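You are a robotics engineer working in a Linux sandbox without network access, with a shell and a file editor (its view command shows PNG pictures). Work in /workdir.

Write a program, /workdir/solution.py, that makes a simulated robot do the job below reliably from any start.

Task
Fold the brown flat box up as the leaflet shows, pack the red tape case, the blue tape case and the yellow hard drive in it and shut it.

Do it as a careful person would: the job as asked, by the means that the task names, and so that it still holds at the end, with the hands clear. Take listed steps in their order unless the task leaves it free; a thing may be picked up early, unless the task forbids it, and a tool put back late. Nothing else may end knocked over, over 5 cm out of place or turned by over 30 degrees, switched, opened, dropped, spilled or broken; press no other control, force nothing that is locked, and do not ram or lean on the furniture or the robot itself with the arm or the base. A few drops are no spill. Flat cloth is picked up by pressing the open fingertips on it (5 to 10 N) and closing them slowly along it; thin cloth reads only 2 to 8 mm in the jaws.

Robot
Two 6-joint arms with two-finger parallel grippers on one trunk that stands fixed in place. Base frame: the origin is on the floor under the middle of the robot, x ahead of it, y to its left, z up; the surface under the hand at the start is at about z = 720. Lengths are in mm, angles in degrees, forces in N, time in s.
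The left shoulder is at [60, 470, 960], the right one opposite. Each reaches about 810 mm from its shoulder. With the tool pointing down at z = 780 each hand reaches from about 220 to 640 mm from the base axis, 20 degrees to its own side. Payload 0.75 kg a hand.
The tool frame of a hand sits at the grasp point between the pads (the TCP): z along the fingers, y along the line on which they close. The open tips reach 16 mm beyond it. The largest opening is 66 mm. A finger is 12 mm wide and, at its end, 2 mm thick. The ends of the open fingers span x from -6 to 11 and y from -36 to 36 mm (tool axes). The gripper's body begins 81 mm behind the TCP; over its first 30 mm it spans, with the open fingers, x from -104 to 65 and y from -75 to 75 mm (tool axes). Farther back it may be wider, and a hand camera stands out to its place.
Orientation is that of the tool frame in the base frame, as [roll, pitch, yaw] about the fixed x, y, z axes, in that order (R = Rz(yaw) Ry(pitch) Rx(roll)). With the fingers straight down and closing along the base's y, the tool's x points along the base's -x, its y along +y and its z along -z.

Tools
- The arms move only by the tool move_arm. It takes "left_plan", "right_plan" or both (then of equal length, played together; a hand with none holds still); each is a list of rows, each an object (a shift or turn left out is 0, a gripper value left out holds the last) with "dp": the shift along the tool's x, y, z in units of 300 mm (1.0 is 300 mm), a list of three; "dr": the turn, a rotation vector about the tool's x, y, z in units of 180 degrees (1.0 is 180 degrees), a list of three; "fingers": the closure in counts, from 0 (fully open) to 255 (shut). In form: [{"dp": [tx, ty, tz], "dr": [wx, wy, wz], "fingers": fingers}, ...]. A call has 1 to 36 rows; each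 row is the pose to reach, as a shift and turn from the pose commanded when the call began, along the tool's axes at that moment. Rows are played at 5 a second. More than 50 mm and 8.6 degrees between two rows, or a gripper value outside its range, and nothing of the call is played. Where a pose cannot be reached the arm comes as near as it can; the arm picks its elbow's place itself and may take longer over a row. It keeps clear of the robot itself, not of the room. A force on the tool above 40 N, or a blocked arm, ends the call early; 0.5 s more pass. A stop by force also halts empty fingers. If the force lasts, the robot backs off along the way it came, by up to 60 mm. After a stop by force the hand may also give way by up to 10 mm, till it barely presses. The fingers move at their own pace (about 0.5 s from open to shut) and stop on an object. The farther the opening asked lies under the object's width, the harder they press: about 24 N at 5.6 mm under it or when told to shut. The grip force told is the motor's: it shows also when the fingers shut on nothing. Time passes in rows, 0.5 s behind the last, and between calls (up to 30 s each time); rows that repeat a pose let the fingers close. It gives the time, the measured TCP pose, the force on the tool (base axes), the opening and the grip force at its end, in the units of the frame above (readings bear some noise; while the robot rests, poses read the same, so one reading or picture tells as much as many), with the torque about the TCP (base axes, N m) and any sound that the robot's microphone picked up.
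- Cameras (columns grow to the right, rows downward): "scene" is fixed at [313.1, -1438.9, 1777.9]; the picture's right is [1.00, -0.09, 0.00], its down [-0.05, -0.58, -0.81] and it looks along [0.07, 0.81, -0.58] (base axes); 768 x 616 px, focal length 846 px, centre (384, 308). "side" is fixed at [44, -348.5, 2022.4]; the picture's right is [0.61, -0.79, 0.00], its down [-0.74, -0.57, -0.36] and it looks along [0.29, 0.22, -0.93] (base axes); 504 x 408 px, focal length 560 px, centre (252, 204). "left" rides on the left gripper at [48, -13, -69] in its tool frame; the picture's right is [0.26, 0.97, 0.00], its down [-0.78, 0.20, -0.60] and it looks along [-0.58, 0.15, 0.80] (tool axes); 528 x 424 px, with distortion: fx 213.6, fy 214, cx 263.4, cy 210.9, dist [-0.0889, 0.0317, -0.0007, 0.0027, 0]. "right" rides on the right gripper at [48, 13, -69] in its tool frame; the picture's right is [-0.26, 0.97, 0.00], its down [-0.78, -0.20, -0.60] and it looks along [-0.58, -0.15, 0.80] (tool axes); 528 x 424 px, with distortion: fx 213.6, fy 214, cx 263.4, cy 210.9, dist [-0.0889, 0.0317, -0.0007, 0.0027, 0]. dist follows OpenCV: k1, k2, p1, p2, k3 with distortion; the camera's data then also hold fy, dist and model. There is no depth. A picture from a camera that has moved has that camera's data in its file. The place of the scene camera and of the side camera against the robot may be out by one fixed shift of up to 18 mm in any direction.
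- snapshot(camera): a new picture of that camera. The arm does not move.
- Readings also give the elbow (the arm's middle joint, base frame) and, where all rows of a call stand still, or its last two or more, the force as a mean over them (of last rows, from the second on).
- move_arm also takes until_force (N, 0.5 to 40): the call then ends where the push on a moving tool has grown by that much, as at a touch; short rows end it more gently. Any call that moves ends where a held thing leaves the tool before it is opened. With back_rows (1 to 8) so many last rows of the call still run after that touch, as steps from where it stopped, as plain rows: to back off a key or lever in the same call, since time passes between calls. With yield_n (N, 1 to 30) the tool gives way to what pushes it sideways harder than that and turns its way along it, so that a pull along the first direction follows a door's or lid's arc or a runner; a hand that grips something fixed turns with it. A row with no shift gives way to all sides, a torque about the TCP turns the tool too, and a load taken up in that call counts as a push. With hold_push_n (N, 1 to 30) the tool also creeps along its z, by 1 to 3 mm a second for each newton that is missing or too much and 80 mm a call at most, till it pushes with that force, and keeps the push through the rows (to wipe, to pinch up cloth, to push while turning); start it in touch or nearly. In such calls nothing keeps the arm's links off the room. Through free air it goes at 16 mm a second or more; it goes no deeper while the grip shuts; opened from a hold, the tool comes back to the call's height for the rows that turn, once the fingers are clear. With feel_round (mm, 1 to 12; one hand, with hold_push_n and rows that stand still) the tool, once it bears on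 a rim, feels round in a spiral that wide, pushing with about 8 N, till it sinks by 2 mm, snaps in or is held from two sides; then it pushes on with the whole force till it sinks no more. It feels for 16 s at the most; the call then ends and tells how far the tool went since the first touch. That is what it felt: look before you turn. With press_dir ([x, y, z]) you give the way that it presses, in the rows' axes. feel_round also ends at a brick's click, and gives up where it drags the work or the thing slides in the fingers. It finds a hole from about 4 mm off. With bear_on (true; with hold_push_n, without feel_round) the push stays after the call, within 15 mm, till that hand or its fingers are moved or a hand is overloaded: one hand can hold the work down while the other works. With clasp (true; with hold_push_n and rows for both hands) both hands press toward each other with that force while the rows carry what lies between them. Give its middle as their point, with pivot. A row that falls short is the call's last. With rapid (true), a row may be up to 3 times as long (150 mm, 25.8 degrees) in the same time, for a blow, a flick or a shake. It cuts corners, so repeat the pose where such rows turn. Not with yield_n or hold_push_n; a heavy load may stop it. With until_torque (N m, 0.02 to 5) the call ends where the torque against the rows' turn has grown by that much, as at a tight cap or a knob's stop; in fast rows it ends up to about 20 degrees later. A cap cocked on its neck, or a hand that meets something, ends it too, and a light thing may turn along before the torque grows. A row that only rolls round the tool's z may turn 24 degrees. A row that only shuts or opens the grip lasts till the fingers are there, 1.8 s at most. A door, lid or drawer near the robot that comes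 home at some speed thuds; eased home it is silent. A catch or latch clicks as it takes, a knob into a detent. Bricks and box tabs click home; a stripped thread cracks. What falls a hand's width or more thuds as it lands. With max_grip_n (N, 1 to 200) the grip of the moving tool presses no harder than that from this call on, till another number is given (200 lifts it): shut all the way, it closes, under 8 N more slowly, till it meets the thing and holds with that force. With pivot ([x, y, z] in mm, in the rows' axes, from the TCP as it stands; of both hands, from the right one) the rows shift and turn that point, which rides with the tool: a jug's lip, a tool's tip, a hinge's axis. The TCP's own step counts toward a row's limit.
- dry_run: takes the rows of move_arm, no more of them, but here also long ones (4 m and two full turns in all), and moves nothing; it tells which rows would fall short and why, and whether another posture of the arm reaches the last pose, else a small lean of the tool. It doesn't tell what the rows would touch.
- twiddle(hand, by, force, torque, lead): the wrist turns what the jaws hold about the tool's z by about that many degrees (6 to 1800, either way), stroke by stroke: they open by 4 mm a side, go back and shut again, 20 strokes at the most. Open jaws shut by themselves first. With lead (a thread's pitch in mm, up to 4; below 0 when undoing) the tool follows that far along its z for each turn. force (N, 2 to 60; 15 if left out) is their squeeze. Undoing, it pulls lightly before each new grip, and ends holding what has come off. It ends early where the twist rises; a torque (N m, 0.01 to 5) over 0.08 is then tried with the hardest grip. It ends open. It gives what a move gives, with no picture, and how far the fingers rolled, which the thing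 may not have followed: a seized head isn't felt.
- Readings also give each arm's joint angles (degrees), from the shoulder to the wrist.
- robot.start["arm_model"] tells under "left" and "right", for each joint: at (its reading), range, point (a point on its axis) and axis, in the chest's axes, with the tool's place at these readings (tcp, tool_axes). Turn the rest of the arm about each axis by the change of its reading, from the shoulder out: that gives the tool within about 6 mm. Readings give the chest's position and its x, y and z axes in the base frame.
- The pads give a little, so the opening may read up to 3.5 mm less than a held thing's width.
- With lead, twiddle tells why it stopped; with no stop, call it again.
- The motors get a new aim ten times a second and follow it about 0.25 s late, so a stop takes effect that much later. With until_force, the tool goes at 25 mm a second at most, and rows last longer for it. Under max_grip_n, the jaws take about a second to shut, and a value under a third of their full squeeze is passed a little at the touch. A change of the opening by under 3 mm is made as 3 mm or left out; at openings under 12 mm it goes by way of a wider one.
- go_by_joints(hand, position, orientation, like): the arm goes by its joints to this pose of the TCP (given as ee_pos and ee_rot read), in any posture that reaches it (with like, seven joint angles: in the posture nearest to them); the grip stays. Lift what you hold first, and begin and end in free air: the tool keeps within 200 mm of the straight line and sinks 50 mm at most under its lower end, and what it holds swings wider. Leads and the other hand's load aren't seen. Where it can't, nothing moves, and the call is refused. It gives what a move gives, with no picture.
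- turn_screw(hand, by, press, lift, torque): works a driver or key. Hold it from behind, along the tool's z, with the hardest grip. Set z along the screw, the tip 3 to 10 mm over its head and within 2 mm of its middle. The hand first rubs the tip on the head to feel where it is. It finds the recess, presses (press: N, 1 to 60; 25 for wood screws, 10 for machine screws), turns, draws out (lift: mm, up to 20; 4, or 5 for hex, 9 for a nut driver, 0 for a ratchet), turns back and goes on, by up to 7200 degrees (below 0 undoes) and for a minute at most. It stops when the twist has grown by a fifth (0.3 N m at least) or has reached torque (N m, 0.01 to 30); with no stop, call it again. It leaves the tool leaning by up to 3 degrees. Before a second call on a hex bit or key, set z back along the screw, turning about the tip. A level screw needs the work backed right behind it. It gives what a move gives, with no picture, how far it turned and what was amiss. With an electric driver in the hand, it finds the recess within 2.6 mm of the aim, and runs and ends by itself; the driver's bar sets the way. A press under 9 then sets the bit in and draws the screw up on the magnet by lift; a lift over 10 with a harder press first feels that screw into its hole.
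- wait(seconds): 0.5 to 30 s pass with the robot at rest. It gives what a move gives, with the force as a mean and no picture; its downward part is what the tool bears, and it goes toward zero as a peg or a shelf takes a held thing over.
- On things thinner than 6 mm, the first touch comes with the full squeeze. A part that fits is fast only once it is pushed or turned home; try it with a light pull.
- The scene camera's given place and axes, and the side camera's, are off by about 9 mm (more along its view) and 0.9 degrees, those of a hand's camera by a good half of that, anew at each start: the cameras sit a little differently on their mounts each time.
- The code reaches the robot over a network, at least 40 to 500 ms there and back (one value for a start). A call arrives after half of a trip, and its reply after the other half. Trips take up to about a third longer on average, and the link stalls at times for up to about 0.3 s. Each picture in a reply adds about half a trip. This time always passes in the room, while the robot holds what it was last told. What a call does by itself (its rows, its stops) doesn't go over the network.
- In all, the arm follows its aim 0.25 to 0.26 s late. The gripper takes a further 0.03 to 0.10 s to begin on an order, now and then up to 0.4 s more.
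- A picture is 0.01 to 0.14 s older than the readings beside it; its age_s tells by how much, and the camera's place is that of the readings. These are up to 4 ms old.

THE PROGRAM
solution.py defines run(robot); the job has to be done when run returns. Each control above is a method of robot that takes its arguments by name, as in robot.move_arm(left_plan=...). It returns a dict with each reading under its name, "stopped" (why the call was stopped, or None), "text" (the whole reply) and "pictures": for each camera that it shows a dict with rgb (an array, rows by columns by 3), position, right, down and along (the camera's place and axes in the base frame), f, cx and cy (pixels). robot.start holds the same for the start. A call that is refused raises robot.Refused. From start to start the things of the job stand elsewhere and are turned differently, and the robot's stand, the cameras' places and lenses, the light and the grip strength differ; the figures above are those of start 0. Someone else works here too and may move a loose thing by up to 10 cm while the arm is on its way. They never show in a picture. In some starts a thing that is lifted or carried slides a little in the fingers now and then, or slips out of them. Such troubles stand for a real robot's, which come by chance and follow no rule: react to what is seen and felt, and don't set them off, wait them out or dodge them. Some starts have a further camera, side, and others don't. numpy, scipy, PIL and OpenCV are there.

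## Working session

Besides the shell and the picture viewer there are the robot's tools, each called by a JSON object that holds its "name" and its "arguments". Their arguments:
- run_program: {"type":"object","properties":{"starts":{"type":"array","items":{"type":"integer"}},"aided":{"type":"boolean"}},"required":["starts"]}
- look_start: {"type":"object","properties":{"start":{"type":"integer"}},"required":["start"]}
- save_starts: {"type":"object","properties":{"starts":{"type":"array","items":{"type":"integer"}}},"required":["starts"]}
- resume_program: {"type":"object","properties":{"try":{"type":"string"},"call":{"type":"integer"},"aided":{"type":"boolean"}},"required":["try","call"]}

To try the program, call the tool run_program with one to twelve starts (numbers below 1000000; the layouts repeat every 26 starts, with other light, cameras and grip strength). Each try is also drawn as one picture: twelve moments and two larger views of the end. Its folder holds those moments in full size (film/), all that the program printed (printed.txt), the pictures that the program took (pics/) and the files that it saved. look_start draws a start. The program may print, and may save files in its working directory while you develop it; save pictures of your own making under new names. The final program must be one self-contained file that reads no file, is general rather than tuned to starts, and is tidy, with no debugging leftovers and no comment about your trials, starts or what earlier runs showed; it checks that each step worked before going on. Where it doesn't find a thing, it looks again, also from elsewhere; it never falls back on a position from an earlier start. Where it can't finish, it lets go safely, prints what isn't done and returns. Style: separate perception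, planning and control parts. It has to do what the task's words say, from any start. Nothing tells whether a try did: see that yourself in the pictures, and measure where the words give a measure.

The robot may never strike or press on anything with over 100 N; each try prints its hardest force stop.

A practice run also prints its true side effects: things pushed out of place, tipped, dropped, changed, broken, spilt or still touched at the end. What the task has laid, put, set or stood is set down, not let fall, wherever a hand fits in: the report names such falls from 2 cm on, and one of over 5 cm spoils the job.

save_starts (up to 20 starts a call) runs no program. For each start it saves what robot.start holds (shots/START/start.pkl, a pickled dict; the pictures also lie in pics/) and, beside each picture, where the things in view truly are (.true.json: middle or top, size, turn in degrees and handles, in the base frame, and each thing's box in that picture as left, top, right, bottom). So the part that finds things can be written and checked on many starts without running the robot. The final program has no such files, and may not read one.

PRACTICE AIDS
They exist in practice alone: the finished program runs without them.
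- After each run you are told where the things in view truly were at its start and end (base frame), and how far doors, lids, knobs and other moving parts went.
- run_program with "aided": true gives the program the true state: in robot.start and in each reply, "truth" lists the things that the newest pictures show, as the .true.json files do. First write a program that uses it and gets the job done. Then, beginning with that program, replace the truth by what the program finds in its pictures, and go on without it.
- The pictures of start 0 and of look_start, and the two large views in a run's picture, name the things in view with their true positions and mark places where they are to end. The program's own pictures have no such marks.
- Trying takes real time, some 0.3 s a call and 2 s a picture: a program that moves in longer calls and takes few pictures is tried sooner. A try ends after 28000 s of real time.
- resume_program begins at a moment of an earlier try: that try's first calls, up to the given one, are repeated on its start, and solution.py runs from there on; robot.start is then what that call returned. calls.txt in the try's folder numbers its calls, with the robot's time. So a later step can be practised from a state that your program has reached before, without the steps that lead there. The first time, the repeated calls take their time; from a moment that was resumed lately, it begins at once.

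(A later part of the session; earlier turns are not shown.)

```bash
cd /workdir; cat src/60_control.py src/70_hands.py src/80_fold.py
```

```text
# ======================================================================================================
# Control
# ======================================================================================================

STIFFNESS = np.array([5.5, 5.2, 4.6, 1.6, 2.0, 1.0])    # N m for a degree


def droop(side, q):
    """How far each joint rests beyond its command, and how far friction holds it back, in degrees."""
    reach = np.linalg.norm((chain(side, q)[1] - SHOULDER[side])[:2])
    return (np.array([0, 0.175 + 0.0026 * reach, 0.42, 0, 0, 0]),
            np.array([0.17, 0.025 + 0.0026 * reach, 0.42, 0.22, 0.3, 0.25]))


def read_pose(reply, side):
    R = Rotation.from_euler("xyz", reply[side + "_ee_rot"], degrees=True).as_matrix()
    return pose(reply[side + "_ee_pos"], R)


def read_joints(reply, side):
    """The six joint angles, refined by the tool's pose, which is read more finely."""
    q = np.delete(np.array(reply[side + "_joint angles"], float), 2)
    fine = joints_for(side, read_pose(reply, side), q)
    return fine if fine is not None and np.abs(fine - q).max() < 0.6 else q


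class Arm:
    """One arm's readings, and the commands that make its soft joints reach a key."""

    def __init__(self, side, start):
        self.side = side
        self.offset = np.zeros(6)       # true joint angles less read ones
        self.read(start)
        self.wanted_gap = OPEN
        self.give_up()

    def read(self, reply):
        self.q = read_joints(reply, self.side)
        self.force = np.array(reply[self.side + "_contact_force"])
        self.gap = reply[self.side + "_finger_gap"]

    def give_up(self):
        """Takes the arm as it stands for the aim, as the robot does after a stop."""
        self.aim, self.command = self.q.copy(), tool_pose(self.side, self.q)
        self.sense, self.load, self.push, self.at = np.zeros(6), np.zeros(6), NO_PUSH, 0.0

    @property
    def joints(self):
        return self.q + self.offset

    @property
    def pose(self):
        return tool_pose(self.side, self.joints)

    @property
    def key(self):
        return Key(tool_pose(self.side, self.aim + self.offset), self.wanted_gap, self.push, self.at)

    @property
    def shape(self):
        return ArmShape.at(self.side, self.joints, self.gap)

    @property
    def miss(self):
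        """How far the fingertips stand from where they should."""
        return apply(self.pose, TIP) - apply(self.key.pose, TIP)

    def command_for(self, key):
        q = joints_for(self.side, key.pose, self.aim + self.offset)
        if q is None or (q < JOINT_RANGE[:, 0] + 2).any() or (q > JOINT_RANGE[:, 1] - 2).any():
            raise Mishap(f"a pose is out of the {self.side} hand's reach")
        torque = jacobian(self.side, q, TIP + [0, key.at, 0]).T @ key.push * np.degrees(1e-3)
        self.push, self.at = key.push, key.at
        return self.command_for_joints(q, torque / STIFFNESS)

    def command_for_joints(self, q, load):
        q = q - self.offset
        self.sense = np.clip(self.sense + (q + load - self.aim - self.load) / 0.15, -1, 1)
        self.aim, self.load = q, load
        sag, friction = droop(self.side, q)
        return q + load - sag + friction * self.sense

    def corrected_command(self):
        """The command that takes out what is left of each joint's error."""
        error = np.where(np.abs(self.aim - self.q) < 0.08, 0.0, self.aim - self.q)
        sag, friction = droop(self.side, self.aim)
        onward = joints_for(self.side, self.command, self.q) + error
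        back = self.aim + self.load - sag + 0.8 * friction * np.sign(error)
        command = np.where(error * self.sense < 0, back, onward)
        self.sense = np.where(error != 0, np.sign(error), self.sense)
        return command


class Rig:
    """The robot's calls: keys in, rows out. A call that is stopped or refused raises Mishap."""

    def __init__(self, robot):
        self.robot = robot
        self.arms = {side: Arm(side, robot.start) for side in SIDES}
        self.heard = ""

    def call(self, name, **arguments):
        try:
            reply = getattr(self.robot, name)(**arguments)
        except self.robot.Refused as refusal:
            raise Mishap(f"{name} was refused: {refusal}") from None
        if "left_ee_pos" in reply:
            for arm in self.arms.values():
                arm.read(reply)
        self.heard += " ".join(line for line in reply["text"].lower().splitlines() if "sound" in line)
        return reply

    def picture(self, camera):
        return self.call("snapshot", camera=camera)["pictures"][camera]

    def jump(self, side, q):
        """Goes by the joints, through free air."""
        arm = self.arms[side]
        command = arm.command_for_joints(q, np.zeros(6))
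        T, arm.push = tool_pose(side, command), NO_PUSH
        try:
            reply = self.call("go_by_joints", hand=side, position=list(T[:3, 3]), like=list(np.insert(command, 2, 0)),
                              orientation=list(Rotation.from_matrix(T[:3, :3]).as_euler("xyz", degrees=True)))
            if reply["stopped"]:
                raise Mishap(f"the {side} arm was stopped: {reply['stopped']}")
        except Mishap:
            arm.give_up()
            raise
        arm.command = T

    def follow(self, side, keys, step=12.0, turn=7.0, dwell=0, fingers=True, **options):
        """Moves through keys (in the base frame), by about 'step' mm and 'turn' degrees a row."""
        arm, rows = self.arms[side], []
        for key in keys:
            last = arm.key
            distance, angle = apart(last.pose, key.pose)
            count = int(np.ceil(max(distance / step, angle / turn, np.linalg.norm(key.push - last.push) / 7, 1) - 0.05))
            for t in np.arange(1, count + 1) / count:
                between = last.toward(key, t)
                if fingers:
                    arm.wanted_gap = between.gap
                rows.append((tool_pose(side, arm.command_for(between)), arm.wanted_gap))
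        self.play(side, rows + rows[-1:] * dwell, **options)

    def grip(self, side, gap, force=200, rows=3):
        arm = self.arms[side]
        arm.wanted_gap = gap
        self.play(side, [(arm.command, gap)] * rows, max_grip_n=force)

    def settle(self, side, within=1.5):
        arm = self.arms[side]
        for _ in range(3):
            if np.linalg.norm(arm.miss) > within:
                self.play(side, [(tool_pose(side, arm.corrected_command()), arm.wanted_gap)])

    def play(self, side, rows, **options):
        """Plays commanded poses with their openings, split into the steps and calls that the robot takes."""
        arm, steps = self.arms[side], []
        for before, (T, gap) in zip([arm.command] + [T for T, _ in rows], rows):
            count = int(max(np.divide(apart(before, T), (48, 8.3)))) + 1
            steps += [(blend(before, T, i / count), gap) for i in range(1, count + 1)]
        for first in range(0, len(steps), 36):
            part, back = steps[first:first + 36], inv(arm.command)
            plan = [{"dp": list((back @ T)[:3, 3] / 300), "dr": list(rotvec((back @ T)[:3, :3]) / 180),
                     "fingers": int(round(np.clip(255 * (1 - gap / OPEN), 0, 255)))} for T, gap in part]
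            try:
                reply = self.call("move_arm", **{side + "_plan": plan}, **options)
                if reply["stopped"] or "out of reach" in reply["text"]:
                    raise Mishap(f"the {side} arm was stopped: {reply['stopped'] or 'out of reach'}")
            except Mishap:
                arm.give_up()
                raise
            arm.command = part[-1][0]


class Hands:
    """The moves that all steps share: going to the work, landing, holding the box down and sliding it."""

    def __init__(self, rig, eyes, scene):
        self.rig, self.eyes, self.scene = rig, eyes, scene
        self.arms = rig.arms
        self.hold = None        # the plan of the hand that holds the box down

    def on_box(self, keys):
        return [key.moved(self.scene.box) for key in keys]

    def travel(self, side, q, but=None):
        arm = self.arms[side]
        if np.abs(q - arm.aim - arm.offset).max() > 1.5:
            for stop in route(side, arm.joints, q, arm.gap, self.scene, self.arms[OTHER[side]].shape, but):
                self.rig.jump(side, stop)

    def park(self, side):
        self.travel(side, joints_for(side, PARK[side]))

    def go_to(self, choice, but=None):
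        """Takes a hand to where its plan hovers; an idle other hand that is in the way goes first."""
        side, other = choice.plan.side, OTHER[choice.plan.side]
        if not (self.hold and self.hold.side == other) and choice.shape.distance_to_arm(self.arms[other].shape) < 60:
            self.park(other)
        self.travel(side, choice.joints[0], but)

    def land(self, side, key, press=0.0, within=1.5):
        """Comes down on a key from where the hand hovers."""
        if abs(key.gap - self.arms[side].wanted_gap) > 6:
            self.rig.grip(side, key.gap, rows=2)
        self.rig.follow(side, [key.above(HOVER), key.above(8)], step=20, max_grip_n=200)
        self.rig.settle(side, within)
        self.rig.follow(side, [key.above(4), key] + [key.pressing(press)] * (press > 0), step=4)

    def rise(self, side, gap=None, height=HOVER):
        key = self.arms[side].key.above(0)
        free = key._replace(gap=key.gap if gap is None else gap)
        self.rig.follow(side, [key, key.above(3), free.above(6), free.above(12), free.above(height)], step=20, max_grip_n=200)

    def let_go(self):
        if self.hold:
            side, self.hold = self.hold.side, None
            self.rise(side, height=HOVER + 15)

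    def recover(self):
        """After a mishap: opens the hands that are low, lifts them, and looks again."""
        self.hold = None
        for side, arm in self.arms.items():
            height = TABLE + 90 - apply(arm.pose, TIP)[2]
            if height > 0:
                arm.give_up()
                self.rise(side, min(arm.gap + 14, OPEN) if arm.gap > 2 else 0.0, max(height, 15))
        self.eyes.look_at_box()

    def with_travel(self, plans):
        """The same plans, dearer by the way that each hand has to go."""
        def way(plan):
            distance, angle = apart(self.arms[plan.side].pose, self.scene.box @ plan.keys[0].pose)
            return min(distance / 150 + angle / 30, 3.0)
        return [plan._replace(cost=plan.cost + way(plan)) for plan in plans]

    def choose(self, step):
        """Chooses the plans of a step, keeping the present hold if it will do."""
        step = step._replace(work=self.with_travel(step.work))
        if self.hold and step.hold:
            work, hold, room = step._replace(hold=[self.hold]).choose(self.scene)
            if room > 3:
                return work, hold, room
        return step.choose(self.scene)

    def prepare(self, step):
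        """Makes room for a step, sets the holding hand and brings the working one over its work. Gives its plan."""
        for _ in range(4):
            work, hold, room = self.choose(step)
            if room < 2 and self.make_room([step]):
                continue
            if room < 0:
                raise Mishap("no hand can get at the work")
            planned = self.scene.box
            if not (hold and hold.plan is self.hold):
                self.let_go()
                if hold and not self.take_hold(hold, planned):
                    continue
            self.go_to(work)
            self.eyes.look_at_box()
            if self.still_at(planned):
                return work.plan
            self.let_go()
        raise Mishap("the box does not stay where it is seen")

    def still_at(self, planned):
        distance, angle = apart(planned, self.scene.box)
        return distance < 14 and angle < 4

    def take_hold(self, choice, planned):
        self.go_to(choice)
        self.eyes.look_at_box()
        if not self.still_at(planned):
            return False
        self.land(choice.plan.side, self.on_box(choice.plan.keys)[-1], press=17, within=4)
        self.hold = choice.plan
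        return True

    def make_room(self, steps):
        """Slides the box to the nearest place that leaves these steps enough room. Tells whether it moved."""
        grips = list(wall_grip_plans(self.scene))
        handle = Step(grips or [plan for side in SIDES for plan in hold_plans(side, [(0, 0, CARD), (60, 0, CARD)])])
        choice = self.choose(handle)[0]
        place = better_place(self.scene, steps, choice.plan, (0, -10, 10, -20, 20, -30, 30) if grips else (0,))
        if place is None or choice.room < 0:
            return False
        self.let_go()
        planned, side = self.scene.box, choice.plan.side
        self.go_to(choice)
        self.eyes.look_at_box()
        if self.still_at(planned):
            key = choice.plan.keys[-1]
            self.land(side, key.moved(self.scene.box), press=0 if grips else 13, within=3)
            if grips:
                self.rig.grip(side, 0)
            else:
                key = key.pressing(13)
            way = [key.moved(blend(self.scene.box, lying(place), t)) for t in np.linspace(0, 1, 5)[1:]]
            self.rig.follow(side, way, turn=4, fingers=False)
            self.scene.box = lying(place)
            self.rig.grip(side, key.gap, rows=2)
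            self.rise(side)
            self.eyes.look_at_box()
        return True
# ======================================================================================================
# The job
# ======================================================================================================

SQUEEZE, TIGHT = 8, 5.0


def spring_back(angle):
    """Where a crease comes to rest after it has been bent to this angle."""
    return max(0.62 * angle - 8, 0.0)


class Folder:
    """The folding steps of the leaflet."""

    def __init__(self, hands):
        self.hands, self.rig, self.eyes, self.scene = hands, hands.rig, hands.eyes, hands.scene
        self.angles = hands.scene.angles

    def until(self, done, attempt, what, tries):
        """Repeats an attempt until the pictures show that it is done."""
        for _ in range(tries):
            if done():
                return
            try:
                attempt()
            except Mishap as mishap:
                print(f"{what}: {mishap}")
                self.hands.recover()
        if not done():
            raise Stuck(f"could not {what}")

    # ---- sides, wings and the tuck flap

    def fold_flap(self, name, goal, end):
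        def attempt():
            plan = self.hands.prepare(Step(list(flap_plans(name, self.angles[name], end))))
            self.roll_flap(plan.side, plan.style, name, end)
            self.eyes.look_at_box(touched=[name])

        self.until(lambda: self.angles[name] >= goal, attempt, f"fold the {name} up", 9)

    def roll_flap(self, side, jaws, name, end):
        arm, length, rest = self.rig.arms[side], flap_length(name), max(self.angles[name], 0.0)
        start, flat = flap_start(jaws, length, rest), rest <= FLAT
        self.hands.land(side, start.moved(self.scene.box), press=8 if flat else PRESS - 3)
        gap = start.gap - 5
        if flat:
            self.rig.grip(side, 0, force=SQUEEZE, rows=2)
            gap = arm.gap
            if gap < start.gap - 17:
                raise Mishap("the finger missed the flap's edge")
        roll, opening = flap_roll(jaws, length, rest, gap, end)
        if flat:
            out = (self.scene.box @ jaws.crease)[:3, 0]
            shift = (apply(arm.pose, TIP) - apply(self.scene.box @ roll[rest].pose, TIP)) @ out
            self.scene.box = pose(out * shift) @ self.scene.box
        tight = lambda low, high, by: self.hands.on_box([key._replace(gap=key.gap - by) for angle, key in roll.items()
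                                                         if low <= angle < high])
        self.rig.follow(side, tight(rest, 113, TIGHT), turn=5, fingers=not flat, max_grip_n=SQUEEZE)
        if max(roll) >= 113:
            self.rig.follow(side, tight(113, 180, 2.5), dwell=10, max_grip_n=200)
        self.angles[name] = max(spring_back(max(roll)), rest)
        arm.wanted_gap = arm.gap
        self.rig.follow(side, self.hands.on_box(opening), max_grip_n=200)
        self.hands.rise(side)

    # ---- the ears

    def ear_step(self, name):
        return Step(list(ear_plans(name, self.angles[name], "right")), EAR_HOLDS)

    def fold_ears(self):
        def attempt():
            plan = self.hands.prepare(self.ear_step(name))
            way = lambda *span: self.hands.on_box(ear_way(name, plan.style, np.linspace(*span)))
            keys = way(ear_start(self.angles[name]), 135, 12)
            self.rig.grip(plan.side, 0, rows=1)
            self.rig.follow(plan.side, [keys[0].above(HOVER), keys[0]], step=20)
            self.rig.follow(plan.side, keys[1:], dwell=5)
            back = way(135, 45, 5)
            self.rig.follow(plan.side, back + [back[-1].above(HOVER)], step=20)
            self.angles[name] = 78.0
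            self.eyes.look_at_box(touched=[name])

        if any(self.angles[name] < 62 for name in EARS):
            self.hands.make_room([self.ear_step(name) for name in EARS])
        for name in EARS:
            self.until(lambda: self.angles[name] >= 62, attempt, f"turn the {name} in", 4)
        self.hands.let_go()

    # ---- the front

    def top_bend(self):
        return self.angles["top"] + self.angles["inner"]

    def front_locked(self):
        return self.angles["front"] > 80 and self.top_bend() > 165

    def close_front(self):
        step = Step(list(front_plans("left")), FLOOR_HOLDS)

        def attempt():
            jaws = self.hands.prepare(step).style
            if self.top_bend() < 18:
                keys = self.hands.on_box(front_first_stroke(jaws))
                self.hands.land("left", keys[0])
                self.rig.follow("left", keys[1:], step=10)
                self.angles.update(top=15.0, inner=15.0)
            elif self.top_bend() < 52:
                keys = self.hands.on_box(front_second_stroke(jaws))
                self.hands.land("left", keys[0], within=3)
                self.rig.follow("left", keys[1:], step=10)
                self.angles.update(front=8.0, top=30.0, inner=30.0)
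            else:
                self.roll_front(jaws)
            self.hands.rise("left", OPEN, HOVER + 15)
            self.eyes.look_at_box(touched=["front", "top", "inner"])

        self.hands.make_room([step, Step(list(squeeze_plans("right", (-60, 60))))])
        self.until(self.front_locked, attempt, "lock the front wall", 8)

    def roll_front(self, jaws):
        keys = self.hands.on_box(front_roll(jaws))
        self.hands.land("left", keys[0], within=3)
        self.rig.follow("left", keys[1:], step=10)
        self.angles.update(front=90.0, top=75.0, inner=75.0)
        self.hands.let_go()
        left = self.rig.arms["left"].shape
        choices = [beside(c, left) for c in ranked(squeeze_plans("right", (-60, -75, 60, 75)), self.scene, keep=40)
                   if c.room >= 0]
        choice = max(choices, key=lambda c: c.score)
        self.hands.travel("right", choice.joints[0])
        keys = self.hands.on_box(front_squeeze(choice.plan.style))
        self.hands.land("right", keys[0], within=3)
        self.rig.follow("right", keys[1:] + [keys[-1]._replace(gap=0.0)], dwell=3)
        self.angles.update(top=90.0, inner=90.0)
        self.rig.grip("right", 30, rows=2)
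        self.hands.rise("right", 30, HOVER + 15)


EAR_HOLDS = list(hold_plans("left", [(0, 0, CARD), (0, -55, CARD), (0, -98, CARD), (0, -148, CARD),
                                     (60, -148, CARD), (-60, -148, CARD)]))
FLOOR_HOLDS = list(hold_plans("right", [(10, 10, CARD), (10, 45, CARD), (-40, 30, CARD), (50, 30, CARD)]))
```

```bash
cd /workdir; cat dev/harness.py dev/emu.py dev/f1.py dev/f2.py dev/build.py dev/last.sh
```

```text
"""dev harness: truth in place of perception, logging, save/load"""
import sys,pickle,traceback,time
import sol
from sol import *
np.set_printoptions(precision=1,suppress=True,linewidth=220)
NAMES={'front wall':'front','wall top':'top','inner wall':'inner','back wall':'back','lid flap':'tuck','right lid wing':'right wing','left lid wing':'left wing',
 'sideR':'right side','sideL':'left side','fearR':'right front ear','fearL':'left front ear','bearR':'right back ear','bearL':'left back ear','wingR':'right wing','wingL':'left wing'}
def short(n): return ''.join(w[0] for w in n.split()) if ' ' in n else n[:2]
def things(truth):
    return {NAMES.get(n,n):t for t in truth or [] for n in [t['name'].replace('brown flat box ','').replace('brown flat ','')]}
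def hinge_mid(n):
    p=PANELS[n];ax=np.abs(p.axis);on=p.outline[np.abs((p.outline-p.hinge)@ax[::-1])<1]@ax
    return np.r_[np.array(p.hinge)*ax[::-1]+ax*(on.max()+on.min())/2,1.5]
class DevRig(Rig):
    calls=0;verbose=True
    def __init__(s,robot):
        super().__init__(robot);s.known={};s.now={};s.shots=[];s.take(robot.start)
    def take(s,r):
        s.now=things(r.get('truth'));s.known.update(s.now)
    def call(s,name,**kw):
        s.calls+=1;r=super().call(name,**kw);s.take(r);s.t=r.get('t',getattr(s,'t',0))
        for l in r['text'].split('\n'):
            if l and not l.startswith(('t:','left_','right_','chest','left joints','right joints','taken','stops so far')): print('TEXT',s.calls,l[:200])
        side=kw.get('hand') or ('left' if 'left_plan' in kw else 'right' if 'right_plan' in kw else None)
        if side and s.verbose and name=='move_arm' and apply(s.arms[side].pose,TIP)[2]<TABLE+s.verbose: s.report(side,len(kw[side+'_plan']))
        return r
    def true_angles(s): return {n:s.known[n]['now'] for n in CREASES if n in s.known}
    def true_box(s):
        b=s.known['box'];x=np.array([*b['centre'][:2],b['yaw']]);F=panel_poses({**dict.fromkeys(CREASES,0.),**s.true_angles()})
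        ns=[n for n in CREASES if 'pivot' in s.now.get(n,{}) and 'wing' not in n and 'ear' not in n]
        if len(ns)>2 and 'box' in s.now:
            P=np.array([apply(F[n],hinge_mid(n)) for n in ns]+[[0,0,1.5]]);Q=np.array([s.now[n]['pivot'] for n in ns]+[b['centre']])
            x=least_squares(lambda x:(apply(lying(x),P)-Q)[:,:2].ravel(),x).x
        return lying(x)
    def state(s):
        b=s.known.get('box',{});a=s.true_angles();last=getattr(s,'shown',{});ch={n:v for n,v in a.items() if abs(v-last.get(n,0))>=2.5};s.shown={**last,**ch}
        return 'box %s %s%s %s'%([int(v) for v in b.get('centre',[])[:2]],b.get('yaw'),' tilt%s'%b['tilt'] if b.get('tilt') else '',' '.join('%s=%.0f'%(short(n),v) for n,v in ch.items()))
    def report(s,side,n):
        if 'box' not in s.known: return
        a=s.arms[side];B=s.true_box();f=lambda v:'[%s]'%' '.join('%.0f'%x for x in v)
        print('%d %s%d tip %s miss %s F %s gap %.0f | %s'%(s.calls,side[0],n,f(apply(inv(B)@a.pose,TIP)),f(a.miss@B[:3,:3]),f(a.force@B[:3,:3]),a.gap,s.state()))
class TruthEyes:
    def __init__(s,rig,scene,record=False): s.rig=rig;s.scene=scene;s.record=record
    def look_at_box(s,touched=()):
        rig=s.rig
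        for cam in (('left','right','scene','side') if s.record else ('side',)):
            p=rig.picture(cam)
            if s.record: rig.shots.append((rig.calls,cam,p,{k:(a.q.copy(),a.gap) for k,a in rig.arms.items()},rig.true_box(),rig.true_angles()))
        s.scene.box=rig.true_box();s.scene.angles.update(rig.true_angles())
        for n,t in rig.known.items():
            if n in ITEM_SIZES: s.scene.items[n]=lying([*t['centre'][:2],t['yaw']],t['foot_top_z'][0])
            if n=='small work board': s.scene.bystanders['board']=Block(lying([*t['centre'][:2],t['yaw']],726),BOARD_SIZE/2)
        if touched: print(rig.calls,'look',rig.state())
def setup(robot,offsets=None,record=False):
    rig=DevRig(robot);rig.verbose=45;scene=Scene();eyes=TruthEyes(rig,scene,record)
    for k,v in (offsets or {}).items(): rig.arms[k].offset=v
    return Hands(rig,eyes,scene)
def save(hands,name):
    rig=hands.rig;r,shots=rig.robot,rig.shots;rig.robot=None;rig.shots=[];pickle.dump(hands,open(name+'.pkl','wb'));rig.robot=r
    if shots: pickle.dump(shots,open(name+'_shots.pkl','wb'))
    print('saved',name,'at call',rig.calls,'t',rig.t)
def load(robot,path):
    hands=pickle.load(open('/workdir/runs/'+path+'.pkl','rb'));hands.rig.robot=robot;return hands
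def guard(main):
    def run(robot):
        try: main(robot)
        except Exception: traceback.print_exc(file=sys.stdout)
        print(' '*3000)
    return run
"""My own rough physics model of box and arms, with the robot's call interface (design aid only)."""
import mujoco
from clear import *
from ctl import slerp
import sol
STIFF=np.array([5.8,5.2,5.,1.7,2.,1.]);FRICTION=np.array([.15,.2,.2,.2,.25,.25]);sag=lambda k,q:sol.droop(k,q)[0]
LAG=5
def fmt(a): return ' '.join('%.6g'%v for v in np.ravel(a))
def crease_len(n):
    _,pt,ax,poly=PANELS[n];poly=np.array(poly,float);ax=np.array(ax,float);nr=np.array([-ax[1],ax[0]])
    on=poly[np.abs((poly-pt)@nr)<1]@ax;return on.max()-on.min()
def xml(place,mu,mut,kc,items):
    meshes=[];M=1e-3
    def panel(n,origin):
        par,pt,ax,poly=PANELS[n];o=np.array([0,0,0.]) if par is None else np.array([pt[0],pt[1],1.5])
        poly=np.array(poly,float)
        if n=='inner': poly=np.array(symmetric([(96.3,-167),(99.1,-126.3)]))
        V=np.array([[x,y,z] for x,y in poly for z in (0,3)])-o;meshes.append('<mesh name="%s" vertex="%s"/>'%(n,fmt(V*M)))
        if par is None: s='<body name="floor" pos="%s" euler="0 0 %g"><freejoint name="box"/>'%(fmt(np.array([place[0],place[1],720])*M),place[2])
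        else:
            k=kc*crease_len(n)*M*57.3
            s='<body name="%s" pos="%s"><joint name="%s" axis="%g %g 0" stiffness="%g" damping="%g" armature="2e-5" range="-90 178"/>'%(n,fmt((o-origin)*M),n,ax[0],ax[1],k,k*.03)
        s+='<geom type="mesh" mesh="%s" density="170" contype="1" conaffinity="3" friction="%g"/>'%(n,mut)
        return s+''.join(panel(c,o) for c,v in PANELS.items() if v[0]==n)+'</body>'
    box=panel('floor',np.zeros(3));arms='';act='';eq=''
    for sg in (1,-1):
        V=[(x,sg*y,16-b) for b,lo,hi in((0,-3.5,8.5),(66,-27,29)) for x in(lo,hi) for y in(.05*b,min(1.6+.42*b,26))]
        meshes.append('<mesh name="f%d" vertex="%s"/>'%(sg,fmt(np.array(V)*M)))
    for side,s in SIGN.items():
        J=lambda i,ax:'<joint name="%s%d" axis="%s" frictionloss="%g" damping="%g" armature="%g" solreffriction=".005 1" solimpfriction=".99 .999 .001"/>'%(side,i,fmt(ax),FRICTION[i]*STIFF[i],STIFF[i]*57.3*.08,STIFF[i]*.05)
        I='<inertial pos="0 0 0" mass=".2" diaginertia="1e-3 1e-3 1e-3"/>';G='contype="2" conaffinity="0" priority="1" friction="%g" condim="4"'%mu
        F=''.join('<body name="%sf%d" gravcomp="1"><inertial pos="0 0 0" mass=".1" diaginertia="1e-4 1e-4 1e-4"/><joint name="%sf%d" type="slide" axis="0 %d 0" range="-.0003 .034" damping="100" armature="1"/><geom name="%sf%d" type="mesh" mesh="f%d" %s/></body>'%(side,g,side,g,g,side,g,g,G) for g in(1,-1))
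        hand='<geom name="%srail" type="box" size=".02 .075 .0135" pos="0 0 -.0865" %s/><geom name="%sbracket" type="box" size=".04 .023 .02" pos="-.076 0 -.12" %s/><geom name="%scam" type="box" size=".013 .013 .011" pos=".052 %g -.075" %s/>'%(side,G,side,G,side,.013*s,G)
        arms+='<body pos="%s" gravcomp="1">%s%s%s<body pos=".06 0 .3" gravcomp="1">%s%s<body pos="0 0 .3" gravcomp="1">%s%s%s%s<body name="%stool" pos="0 0 .1998" gravcomp="1">%s%s%s</body></body></body></body>'%(fmt(SHOULDER[side]*M),I,J(0,[0,0,s]),J(1,[0,1,0]),I,J(2,[0,1,0]),I,J(3,[0,0,s]),J(4,[0,1,0]),J(5,[0,0,s]),side,I,hand,F)
        act+=''.join('<position joint="%s%d" kp="%g"/>'%(side,i,STIFF[i]*57.3) for i in range(6))+'<position joint="%sf1" kp="17000" forcelimited="true" forcerange="-66 66"/>'%side
        eq+='<joint joint1="%sf1" joint2="%sf-1" solref=".005 1" solimp=".99 .999 .001"/>'%(side,side)
    its=''.join('<body name="item%d" pos="%s" euler="0 0 %g"><freejoint/><geom type="box" size="%s" mass=".07" contype="1" conaffinity="3" friction="%g"/></body>'%(i,fmt(np.array(p)*M),yaw,fmt(np.array(sz)*M/2),mut) for i,(p,yaw,sz) in enumerate(items))
    return '<mujoco><compiler angle="degree"/><option timestep=".002" integrator="implicitfast" cone="elliptic" impratio="10" noslip_iterations="2"/><default><geom solref=".005 1" solimp=".97 .995 .001"/></default><asset>%s</asset><worldbody><geom name="table" type="plane" size="2 2 .1" pos="0 0 .72" contype="1" conaffinity="3" friction="%g"/>%s%s%s</worldbody><actuator>%s</actuator><equality>%s</equality></mujoco>'%(''.join(meshes),mut,box,its,arms,act,eq)
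class Emu:
    class Refused(Exception): pass
    def __init__(s,place=(420,-150,180),mu=.9,mut=.4,kc=.045,angles=None,items=(),park=None):
        s.m=mujoco.MjModel.from_xml_string(xml(place,mu,mut,kc,items));s.d=mujoco.MjData(s.m)
        s.adr={n:s.m.joint(n).qposadr[0] for n in HINGES};s.ha=np.array(list(s.adr.values()));s.rho=np.zeros(len(s.ha))
        s.qa={k:np.array([s.m.joint(k+str(i)).qposadr[0] for i in range(6)]) for k in SIGN};s.u={k:7*i for i,k in enumerate(SIGN)}
        s.hist={};s.lag=LAG;s.qp={};s.cmd={};s.qc={};s.qf={};s.want={k:66. for k in SIGN};s.fg={k:66. for k in SIGN};s.limit={k:33. for k in SIGN};s.frames=[];s.film=False;s.latched=False;s.peak=0
        for i,n in enumerate(HINGES): s.rho[i]=(angles or {}).get(n,0);s.d.qpos[s.ha[i]]=np.radians(s.rho[i])
        for k in SIGN:
            s.put(k,ik(k,pose([300,-SIGN[k]*400,1000],np.diag([-1.,1,-1]))))
            for g in(1,-1): s.d.qpos[s.m.joint('%sf%d'%(k,g)).qposadr[0]]=.033
        s.run(.3);s.start=s.reply()
    def put(s,k,q): s.cmd[k]=fk(k,q);s.qc[k]=q.copy();s.qf[k]=q.copy();s.d.qpos[s.qa[k]]=np.radians(q+sag(k,q))
    def angles(s): return dict(zip(HINGES,np.degrees(s.d.qpos[s.ha])))
    def B(s): b=s.d.body('floor');return pose(b.xpos*1e3,b.xmat.reshape(3,3))
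    def gap(s,k): return sum(s.d.qpos[s.m.joint('%sf%d'%(k,g)).qposadr[0]] for g in(1,-1))*1e3
    def force(s,k):
        F=np.zeros(3);f=np.zeros(6)
        for i,c in enumerate(s.d.contact):
            for g,sg in((c.geom1,-1),(c.geom2,1)):
                if s.m.geom(g).name.startswith(k): mujoco.mj_contactForce(s.m,s.d,i,f);F+=sg*c.frame.reshape(3,3).T@f[:3]
        return F
    def run(s,t,to=None):
        s.sag={k:sag(k,s.qc[k]) for k in SIGN}
        play={k:np.maximum(sol.droop(k,s.qc[k])[1]-FRICTION,0) for k in SIGN}
        n=int(round(t/.02));q0={k:v.copy() for k,v in s.qc.items()}
        for i in range(n):
            for k in SIGN:
                if to and k in to: s.qc[k]=q0[k]+(to[k]-q0[k])*(i+1)/n
                s.qf[k]+=(s.qc[k]-s.qf[k])*.13;h=s.hist.setdefault(k,[s.want[k]]*s.lag);h.append(s.want[k]);s.fg[k]+=np.clip(h.pop(0)-s.fg[k],-2.6,2.6)
                s.qp[k]=np.clip(s.qp.get(k,s.qf[k]),s.qf[k]-play[k],s.qf[k]+play[k]);s.d.ctrl[s.u[k]:s.u[k]+6]=np.radians(s.qp[k]+s.sag[k]);s.d.ctrl[s.u[k]+6]=(s.fg[k]-(6 if s.want[k]<.1 else 0))/2e3
                s.m.actuator_forcerange[s.u[k]+6]=[-2*s.limit[k],2*s.limit[k]]
            th=np.degrees(s.d.qpos[s.ha]);e=th-s.rho
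            s.rho=np.clip(s.rho,np.minimum(.62*th-9,th),np.maximum(.62*th+9+np.maximum(0,.38*th),th))
            s.rho+=np.maximum(.62*th-2-s.rho,0)*.02/9*(e>15)
            s.m.qpos_spring[s.ha]=np.radians(s.rho)
            a=s.angles()
            if not s.latched and abs(a['front']-90)<6 and a['top']+a['inner']>172:
                s.latched=True
            if s.latched:
                for h in('front','top','inner'): s.m.qpos_spring[s.adr[h]]=np.pi/2;s.m.jnt_stiffness[s.m.joint(h).id]=8.
            mujoco.mj_step(s.m,s.d,10)
            if s.film and int(round(s.d.time/.02))%10==0: s.frames.append((s.d.time,s.d.geom_xpos.copy(),s.d.geom_xmat.copy(),s.angles()))
        s.peak=max(s.peak,*(np.linalg.norm(s.force(k)) for k in SIGN))
    def reply(s,stopped=None):
        r={'t':s.d.time,'stopped':stopped,'text':'','pictures':{}}
        for k in SIGN:
            q=np.degrees(s.d.qpos[s.qa[k]]);T=fk(k,q)
            r.update({k+'_ee_pos':T[:3,3],k+'_ee_rot':rpy(T[:3,:3]),k+'_joint angles':np.insert(q,2,0),k+'_contact_force':s.force(k),k+'_torque':np.zeros(3),k+'_finger_gap':s.gap(k),k+'_grasp_force':abs(s.d.actuator_force[s.u[k]+6])/2})
        B=s.B();r['truth']=[{'name':'box','centre':list(B[:3,3]+[0,0,1.5]),'yaw':round(rpy(B[:3,:3])[2],1),'tilt':int(np.degrees(np.arccos(min(1,B[2,2]))))}]+[{'name':n,'now':v} for n,v in s.angles().items()]
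        return r
    def move_arm(s,left_plan=None,right_plan=None,max_grip_n=None,**kw):
        plans={k:p for k,p in(('left',left_plan),('right',right_plan)) if p};base={k:s.cmd[k] for k in plans}
        for k in plans:
            if max_grip_n: s.limit[k]=min(33,max_grip_n)
        for i in range(len(list(plans.values())[0])):
            to={}
            for k,p in plans.items():
                row=p[i];s.cmd[k]=base[k]@pose(np.array(row['dp'])*300,from_rotvec(np.array(row['dr'])*180));to[k]=ik(k,s.cmd[k],s.qc[k])
                if 'fingers' in row:
                    w=66*(1-row['fingers']/255);d=w-s.want[k]
                    if abs(d)>=3 or w<.1: s.want[k]=w
                    elif abs(d)>=1.5: s.want[k]=min(66,s.want[k]+3*np.sign(d))
            s.run(.2,to)
            for k in plans:
                if np.linalg.norm(s.force(k))>40:
                    for k in plans: q=np.degrees(s.d.qpos[s.qa[k]]);s.qc[k]=q;s.cmd[k]=fk(k,q)
                    s.run(.5);return s.reply('force limit in row %d'%(i+1))
        s.run(.9);return s.reply()
    def go_by_joints(s,hand,position,orientation,like):
        q=np.delete(like,2);s.cmd[hand]=fk(hand,q);s.run(1.,{hand:q});s.run(.8);return s.reply()
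    def wait(s,seconds): s.run(seconds);return s.reply()
    def snapshot(s,camera): return {'stopped':None,'text':'','truth':s.reply()['truth'],'pictures':{camera:None}}
    def draw(s,name,view,centre,n=12,scale=2.,size=(330,290),frames=None,cols=4,only=None):
        """view: rows right, up of the picture, in the base frame."""
        frames=frames or s.frames;view=np.array(view,float);tiles=[]
        for i in np.linspace(0,len(frames)-1,n).round().astype(int):
            t,X,Rm,a=frames[i];im=np.full((size[1],size[0],3),255,'u1');px=lambda P:(((P-centre)@view.T*[1,-1]*scale+np.array(size)/2)*16).astype('i4')
            if abs(view[1][2])>.9: y=px(np.array([[0,0,720.]]))[0,1]//16;cv2.line(im,(0,y),(size[0],y),(150,150,150))
            for g in range(1,s.m.ngeom):
                nm=s.m.geom(g).name or s.m.body(s.m.geom_bodyid[g]).name;hand=nm.startswith(('left','right'))
                if only and not hand and not nm.startswith(only): continue
                if s.m.geom_dataid[g]>=0: m=s.m.geom_dataid[g];V=s.m.mesh_vert[s.m.mesh_vertadr[m]:s.m.mesh_vertadr[m]+s.m.mesh_vertnum[m]]
                else: V=np.array([[x,y,z] for x in(-1,1) for y in(-1,1) for z in(-1,1)])*s.m.geom_size[g]
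                cv2.polylines(im,[cv2.convexHull(px((V@Rm[g].reshape(3,3).T+X[g])*1e3))],True,(200,0,0) if hand else (0,140,0) if 'ear' in nm else (0,0,200) if 'wing' in nm else (20,70,130),1,cv2.LINE_AA,4)
            cv2.putText(im,'%.1f '%t+' '.join('%s%.0f'%(k[:2]+k[-1]*(k[-1] in'RL'),v) for k,v in a.items() if abs(v)>3 and (not only or k.startswith(only)))[:50],(2,12),0,.36,(0,0,0));cv2.rectangle(im,(0,0),(size[0]-1,size[1]-1),(0,0,0));tiles.append(im)
        cv2.imwrite('/workdir/viz/'+name+'.png',np.vstack([np.hstack(tiles[i:i+cols]) for i in range(0,n,cols)]))
from harness import *
from emu import Emu
t0=time.time()
robot=Emu((400,-77,-178));robot.film=True;hands=setup(robot);F=Folder(hands);hands.eyes.look_at_box();hands.rig.verbose=0
hands.scene.bystanders['board']=Block(lying([521,272,28],726),BOARD_SIZE/2)
F.fold_flap('right side',74,150);F.fold_flap('left side',74,150);print(time.time()-t0)
F.fold_ears();print(time.time()-t0);hands.rig.verbose=100
F.close_front();print(time.time()-t0,robot.latched,robot.d.time)
from harness import *
from emu import Emu
import io,contextlib
EM={v:k for k,v in NAMES.items() if k[-1] in 'RL'}
def trial(name,rest,place,mu=.9,kc=.045,err=(0,0,0),flip=None,end=150,film=None,verbose=0):
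    robot=Emu(place,mu=mu,kc=kc,angles={EM.get(name,name):rest});robot.film=True;hands=setup(robot);F=Folder(hands);hands.rig.verbose=verbose;hands.eyes.look_at_box()
    plans=[p for p in flap_plans(name,rest,end) if p.side=='right'];c=ranked(plans,hands.scene)[0];hands.rig.jump('right',c.joints[0]);robot.frames=[]
    B0=hands.scene.box;C=B0@c.plan.style.crease;hands.scene.box=pose(C[:3,0]*err[0]+UP*err[1])@B0;hands.scene.angles[name]=rest+err[2]
    try:
        F.roll_flap('right',c.plan.style,name,end)
        tag=''
    except Mishap as e: tag='!'
    n=EM.get(name,name)
    if film: robot.draw(film,[C[:3,0],[0,0,1]],apply(C,[0,0,40]),n=20,cols=5,size=(280,220),scale=2,only=('floor','lid',n))
    return '%3.0f>%3.0f%s d%2.0f F%2.0f'%(max(f[3][n] for f in robot.frames),robot.angles()[n],tag,np.linalg.norm((robot.B()-B0)[:2,3]),robot.peak)

def job(a): return trial(a[0],a[1],a[2],**a[3])
def table(cases,rests,variants=(dict(),dict(mu=.7),dict(kc=.055),dict(err=(2,1,3)),dict(err=(-2,-1,-3)))):
    import multiprocessing as mp
    with mp.Pool(2) as pool:
        for name,place in cases:
            for rest in rests: print('%-10s %2d'%(name,rest),' | '.join(pool.map(job,[(name,rest,place,kw) for kw in variants],1)),flush=True)
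CASES=(('right side',(430,-150,180)),('left side',(380,-200,180)),('tuck',(420,-100,180)))
if __name__=='__main__': table(CASES,(0,15,30,42,58,75))
import glob,sys
parts=[open(f).read().rstrip('\n') for f in sorted(glob.glob('/workdir/src/*.py'))]
text='\n\n\n'.join(p.lstrip('\n') for p in parts)+'\n'
open('/workdir/dev/sol.py','w').write(text)
if len(sys.argv)>1: open('/workdir/solution.py','w').write(text)
#!/bin/bash
d=$(ls -d /workdir/runs/* | tail -${1:-1} | head -1); echo $d; grep -v '^ *$' $d/printed.txt | cut -c1-${2:-260}
```

```bash
cd /workdir; cat dev/see.py dev/calib.py dev/cam.py dev/t_leaf.py dev/layouts.py; ls shots runs viz | head -80
```

```text
from box import *
from scipy.optimize import least_squares
from scipy.ndimage import map_coordinates
EDGE_P,EDGE_N=blank_edge()
def delta(x): return pose(x[:3],from_rotvec(x[3:6]))
def twist(T): return np.r_[T[:3,3],rotvec(T[:3,:3])]
def cardness(rgb):
    rgb=rgb.astype('f4');r,g,b=rgb[...,0],rgb[...,1],rgb[...,2]
    warm=np.clip(((r-b)/(r+30)-.13)/.12,0,1)*np.clip(((g-b)/np.maximum(r-b,1)-.25)/.15,0,1)
    return warm*np.clip((r-50)/50,0,1)
def in_view(p,uv,z,m=0):
    h,w=p['rgb'].shape[:2];return (z>15)&(uv[...,0]>=m)&(uv[...,0]<w-m)&(uv[...,1]>=m)&(uv[...,1]<h-m)
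def find_blank(views,res=5.):
    """Coarse place of the flat blank from (picture, camera pose) pairs: x, y, yaw, score."""
    xs=np.arange(-100,1050,res);ys=np.arange(-850,650,res);X,Y=np.meshgrid(xs,ys,indexing='ij')
    G=np.stack([X,Y,np.full_like(X,TABLE+CARD)],-1);total=np.zeros(X.shape,'f4');weight=np.zeros(X.shape,'f4')
    for p,T in views:
        uv,z=project(p,T,G);rgb=cv2.remap(cv2.blur(p['rgb'],(3,3)),uv[...,0].astype('f4'),uv[...,1].astype('f4'),cv2.INTER_LINEAR)
        w=in_view(p,uv,z)*np.where(rgb.max(2)<45,.25,1.)
        total+=w*(2*cardness(rgb)-1);weight+=w
    score=(total/np.maximum(weight,1)).astype('f4')
    k=np.arange(-66,67)*res;K=np.stack([*np.meshgrid(k,k,indexing='ij'),np.zeros((133,133))],-1);best=(-9,)
    for yaw in range(0,360,4):
        m=on_blank(K@rz(yaw)).astype('u1');ring=cv2.dilate(m,np.ones((11,11),'u1'))-m
        c=cv2.filter2D(score,-1,(m/m.sum()-ring/ring.sum()).astype('f4'),borderType=cv2.BORDER_CONSTANT)
        i,j=np.unravel_index(c.argmax(),c.shape)
        if c[i,j]>best[0]: best=(float(c[i,j]),xs[i],ys[j],yaw)
    return best[1],best[2],best[3],best[0]
class Picture:
    def __init__(s,p):
        s.p=p;rgb=cv2.GaussianBlur(p['rgb'].astype('f4'),(0,0),.8)
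        s.lum=.6*rgb[...,0]+.4*rgb[...,1];s.warm=(rgb[...,0]-rgb[...,2])/(rgb.sum(2)+30)
    def outline(s,T,P,N,reach):
        """Where the bright card ends near the points P, searched along their normals in the picture."""
        uv,z=project(s.p,T,P);t=project(s.p,T,P+np.cross([0,0,1],N))[0]-uv
        n=np.c_[t[:,1],-t[:,0]]/(np.linalg.norm(t,axis=1)[:,None]+1e-9);n*=np.sign(((project(s.p,T,P+N)[0]-uv)*n).sum(1))[:,None]
        k=np.arange(-reach,reach+.01,.5);Q=uv[:,None]+k[None,:,None]*n[:,None]
        f=lambda im,o:map_coordinates(im,[Q[...,1]+o*n[:,None,1],Q[...,0]+o*n[:,None,0]],order=1,mode='nearest')
        g=f(s.lum,-.75)-f(s.lum,.75);a,b=f(s.lum,-3),f(s.lum,3.5)
        ok=(f(s.warm,-3)>.06)&(b>.13*a)&(b<.75*a)
        i=np.clip((g*ok).argmax(1),1,len(k)-2);r=np.arange(len(P));g0,g1,g2=g[r,i-1],g[r,i],g[r,i+1]
        sub=np.clip((g0-g2)/(2*np.minimum(g0-2*g1+g2,-1e-6)),-1,1)*.5
        return uv+(k[i]+sub)[:,None]*n,n,ok[r,i]&(g1>10)&in_view(s.p,uv,z,6)
    def fit_blank(s,T,reaches=(30,20,12,6,3,2.5),slack=(30,5)):
        """Camera pose in the blank's frame, its information matrix and the number of outline points that agree."""
        T0=T;prior=1/np.repeat(slack,3)
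        for reach in reaches:
            m,n,g=s.outline(T,EDGE_P,EDGE_N,reach)
            if g.sum()<20: return T,np.zeros((6,6)),0
            res=lambda x:((project(s.p,T@delta(x),EDGE_P[g])[0]-m[g])*n[g]).sum(1)
            for _ in range(4):
                r=res(np.zeros(6));J=np.array([res(d)-r for d in np.eye(6)*1e-3]).T*1e3
                w=1/(1+(r/(reach/5))**2)/(reach/5)**2;H=J.T@(J*w[:,None])
                T=T@delta(-np.linalg.solve(H+np.diag(prior**2),J.T@(w*r)+prior**2*twist(inv(T0)@T)))
        return T,H/8,int((np.abs(res(np.zeros(6)))<.8).sum())
from see import *
from ctl import *
from clear import *
class Calibration:
    """Joint offsets and camera mounts, fitted to pictures of the flat blank."""
    def __init__(s,start):
        s.mount={k:inv(read_pose(start,k))@cam_pose(start['pictures'][k]) for k in SIGN}
        for k in SIGN: s.mount[k][:3,3]=[48,13*SIGN[k],-69]
        s.mount.update({k:cam_pose(p) for k,p in start['pictures'].items() if k not in SIGN})
        s.shift={k:np.zeros(6) for k in s.mount};s.offset={k:np.zeros(6) for k in SIGN};s.seen=[];s.places=[]
    def camera(s,name,q=None,offset=None,shift=None):
        T=s.mount[name]@delta(s.shift[name] if shift is None else shift)
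        return fk(name,q+(s.offset[name] if offset is None else offset))@T if name in SIGN else T
    def add(s,name,q,T,H):
        C=np.linalg.inv(H+1e-6*np.eye(6))+np.diag(np.repeat([.5,.1] if name in SIGN else [.3,.02],3)**2)
        s.seen.append((name,q,T,np.linalg.cholesky(np.linalg.inv(C)).T,len(s.places)-1))
    def solve(s):
        names=list(s.mount);n=len(names)
        def split(x): return dict(zip(names,x[:6*n].reshape(-1,6))),dict(zip(SIGN,x[6*n:6*n+12].reshape(2,6))),x[6*n+12:].reshape(-1,3)
        spread=np.concatenate([np.repeat([3.5,.35] if k in SIGN else [12,.7],3) for k in names]+[np.full(12,1.5)])
        def res(x):
            shift,offset,places=split(x)
            return np.concatenate([x[:len(spread)]/spread]+[W@twist(inv(box_pose(*places[i])@T)@s.camera(k,q,offset.get(k),shift[k])) for k,q,T,W,i in s.seen])
        x=np.concatenate([s.shift[k] for k in names]+[s.offset[k] for k in SIGN]+s.places)
        r=least_squares(res,x,loss='soft_l1',f_scale=2.)
        s.shift,s.offset,places=split(r.x);s.places=list(places)
        return np.sqrt((r.fun[len(spread):].reshape(-1,6)**2).mean(1))
def survey_poses(side,cal,B,count,other):
    rng=np.random.default_rng(1);found=[];DOWN=np.diag([-1.,1,-1]);p=other
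    for _ in range(1500):
        pos=[rng.uniform(300,450),B[1,3]+SIGN[side]*-rng.uniform(-60,220),rng.uniform(850,940)]
        R=from_rotvec([SIGN[side]*rng.uniform(-15,50),rng.uniform(-25,15),0])@rz(rng.uniform(-90,90))@DOWN
        q=reachable(side,pose(pos,R),12.)
        if q is None or q[4]<20 or abs(q[3])>80: continue
        P,r=arm_points(side,q,66)
        if P[:,0].max()>560 or (block_distance(P,*STAND)-r).min()<30: continue
        uv,z=project(p,inv(B)@cal.camera(side,q),EDGE_P)
        n=(in_view(p,uv,z,15)&(uv[:,1]<190+110*(abs(uv[:,0]-263)<70))).sum()
        found.append((n,q))
        if len(found)>300: break
    found.sort(key=lambda f:-f[0]);Q=np.array([q for n,q in found[:max(len(found)//3,count)]]);w=np.array([2,2,2,1.5,1.5,1]);chosen=[Q[0]]
    while len(chosen)<count: chosen.append(Q[np.min([np.linalg.norm((Q-c)*w,axis=1) for c in chosen],0).argmax()])
    return sorted(chosen,key=lambda q:q[5])
PARK={k:pose([300,-SIGN[k]*400,1000],np.diag([-1.,1,-1])) for k in SIGN}
def calibrate(rig,start,count=7):
    cal=Calibration(start);x,y,yaw,sc=find_blank([(p,cam_pose(p)) for p in start['pictures'].values()]);cal.places.append(np.array([x,y,yaw],float))
    def take(name,p=None):
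        p=p or rig.look(name);q=rig.arm[name].q.copy() if name in SIGN else None
        T,H,n=Picture(p).fit_blank(inv(box_pose(*cal.places[-1]))@cal.camera(name,q))
        if n>50: cal.add(name,q,T,H);cal.solve()
        return n
    take('right',start['pictures']['right'])
    rig.jump('right',PARK['right'])
    for side in ('left','right'):
        ns=[]
        for q in survey_poses(side,cal,box_pose(*cal.places[-1]),count,start['pictures'][side]):
            rig.jump(side,fk(side,q),q);ns.append(take(side))
        print(side,ns)
        if side=='left':
            rig.jump(side,PARK[side]);print([take(k) for k in cal.mount if k not in SIGN])
    print('res',cal.solve().round(1));print('place',cal.places,'\noffset',cal.offset,'\nshift',cal.shift)
    for k in SIGN: rig.arm[k].offset=cal.offset[k]
    return cal
from kin import *
import cv2
def cam_pose(p):
    R=np.array([p['right'],p['down'],p['along']],float).T
    u,_,vt=np.linalg.svd(R); return pose(p['position'],u@vt)
def project(p,T,P):
    X=(np.asarray(P,float)-T[:3,3])@T[:3,:3]
    z=np.maximum(X[...,2],1e-3); x=X[...,0]/z; y=X[...,1]/z
    if 'dist' in p and p['dist'] is not None:
        k1,k2,p1,p2,k3=p['dist']; r2=x*x+y*y; r2c=np.minimum(r2,4.0)
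        g=1+r2c*(k1+r2c*(k2+r2c*k3))
        x,y=x*g+2*p1*x*y+p2*(r2+2*x*x),y*g+p1*(r2+2*y*y)+2*p2*x*y
    return np.stack([p['f']*x+p['cx']-.5,p.get('fy',p['f'])*y+p['cy']-.5],-1),X[...,2]
def ortho(p,T,B,xr,yr,res,z):
    xs=np.arange(xr[0],xr[1],res); ys=np.arange(yr[0],yr[1],res)
    X,Y=np.meshgrid(xs,ys,indexing='ij')
    P=apply(B,np.stack([X,Y,np.full_like(X,z)],-1))
    uv,d=project(p,T,P)
    return cv2.remap(p['rgb'],uv[...,0].astype('f4'),uv[...,1].astype('f4'),cv2.INTER_CUBIC)
from see import *
import pickle,json
np.set_printoptions(precision=1,suppress=True,linewidth=200)
def quad(p):
    rgb=cv2.GaussianBlur(p['rgb'],(0,0),1).astype('f4');r,g,b=rgb[...,0],rgb[...,1],rgb[...,2]
    m=((r>130)&((r-b)/r<.27)).astype('u1');m=cv2.morphologyEx(m,cv2.MORPH_OPEN,np.ones((3,3)))
    m=cv2.morphologyEx(m,cv2.MORPH_CLOSE,np.ones((5,5)))
    cs,_=cv2.findContours(m,cv2.RETR_EXTERNAL,cv2.CHAIN_APPROX_NONE);c=max(cs,key=cv2.contourArea);h=cv2.convexHull(c)
    return cv2.approxPolyDP(h,8,True)[:,0].astype(float)
for s in (2,5,13,15,16,21,23,0,3,7,10,18):
    d=pickle.load(open(f'../shots/{s}/start.pkl','rb'));T={}
    for t in json.load(open(f'../shots/{s}/pics/000_side.true.json'))['things']: T[t['name']]=t
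    b=T['brown flat box'];B=box_pose(*b['centre'][:2],b['yaw'])
    p=d['pictures']['side'];Tc,H,n=Picture(p).fit_blank(inv(B)@cam_pose(p));q=quad(p)
    p2=d['pictures']['scene'];Tc2,H,n=Picture(p2).fit_blank(inv(B)@cam_pose(p2));q2=quad(p2)
    def ray(p,T,u): return T[:3,3],unit(T[:3,:3]@[(u[0]+.5-p['cx'])/p['f'],(u[1]+.5-p['cy'])/p['f'],1])
    unit=lambda v:v/np.linalg.norm(v);out=[]
    for u in q:
        best=[]
        for v in q2:
            (a,da),(c,dc)=ray(p,B@Tc,u),ray(p2,B@Tc2,v);t=np.linalg.lstsq(np.c_[da,-dc],c-a,rcond=None)[0];X=a+da*t[0];Y=c+dc*t[1]
            if 700<X[2]<1100: best.append((np.linalg.norm(X-Y),(X+Y)/2))
        if best and min(best,key=lambda z:z[0])[0]<10: out.append(min(best,key=lambda z:z[0])[1])
    print(s,b['centre'][:2],b['yaw'],len(q),len(q2),*[o.round(0) for o in out])
import json,glob,numpy as np
def layout(n):
    T={}
    for f in glob.glob('/workdir/shots/%d/pics/*.true.json'%n):
        d=json.load(open(f))
        for t in (d if isinstance(d,list) else [v for v in d.values() if isinstance(v,list) and v and isinstance(v[0],dict)][0]): T[t['name']]=t
    return T
if __name__=='__main__':
    from box import *
    for n in range(26):
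        T=layout(n);b=T['brown flat box'];B=box_pose(*b['centre'][:2],b['yaw']);w=T.get('small work board') or T['blue tape case']
        W=box_pose(*w['centre'][:2],w['yaw']);C=apply(inv(B)@W,[[sx*70,sy*130,0] for sx in (1,-1) for sy in (1,-1)])
        d=lambda k,p:np.linalg.norm((np.array(p)[:2]-SHOULDER[k][:2]))
        it=[T[k]['centre'] for k in ('red tape case','blue tape case','yellow hard drive') if k in T]
        print(n,'box',b['centre'][:2],(b['yaw']%360)-180,'board',w['centre'][:2],w['yaw'],'nearest y %.0f'%C[:,1].max(),'| L,R floor %.0f %.0f front %.0f %.0f'%(d('left',b['centre']),d('right',b['centre']),d('left',apply(B,[0,-120,0])),d('right',apply(B,[0,-120,0]))),'items L',[int(d('left',p)) for p in it],'R',[int(d('right',p)) for p in it])
runs:
003_start20
004_start20
005_start20
006_start20
007_start17
008_start17
009_start17
010_start17
011_start17
012_start17
013_start17
014_start17
015_start17
016_start17
017_start17
018_start17

shots:
0
1
10
11
12
13
14
15
16
17
18
19
2
20
21
22
23
24
25
3
4
5
6
7
8
9

viz:
a.png
b.png
leaf.png
scenes0.png
scenes1.png
scenes2.png
scenes3.png
scenes4.png
```

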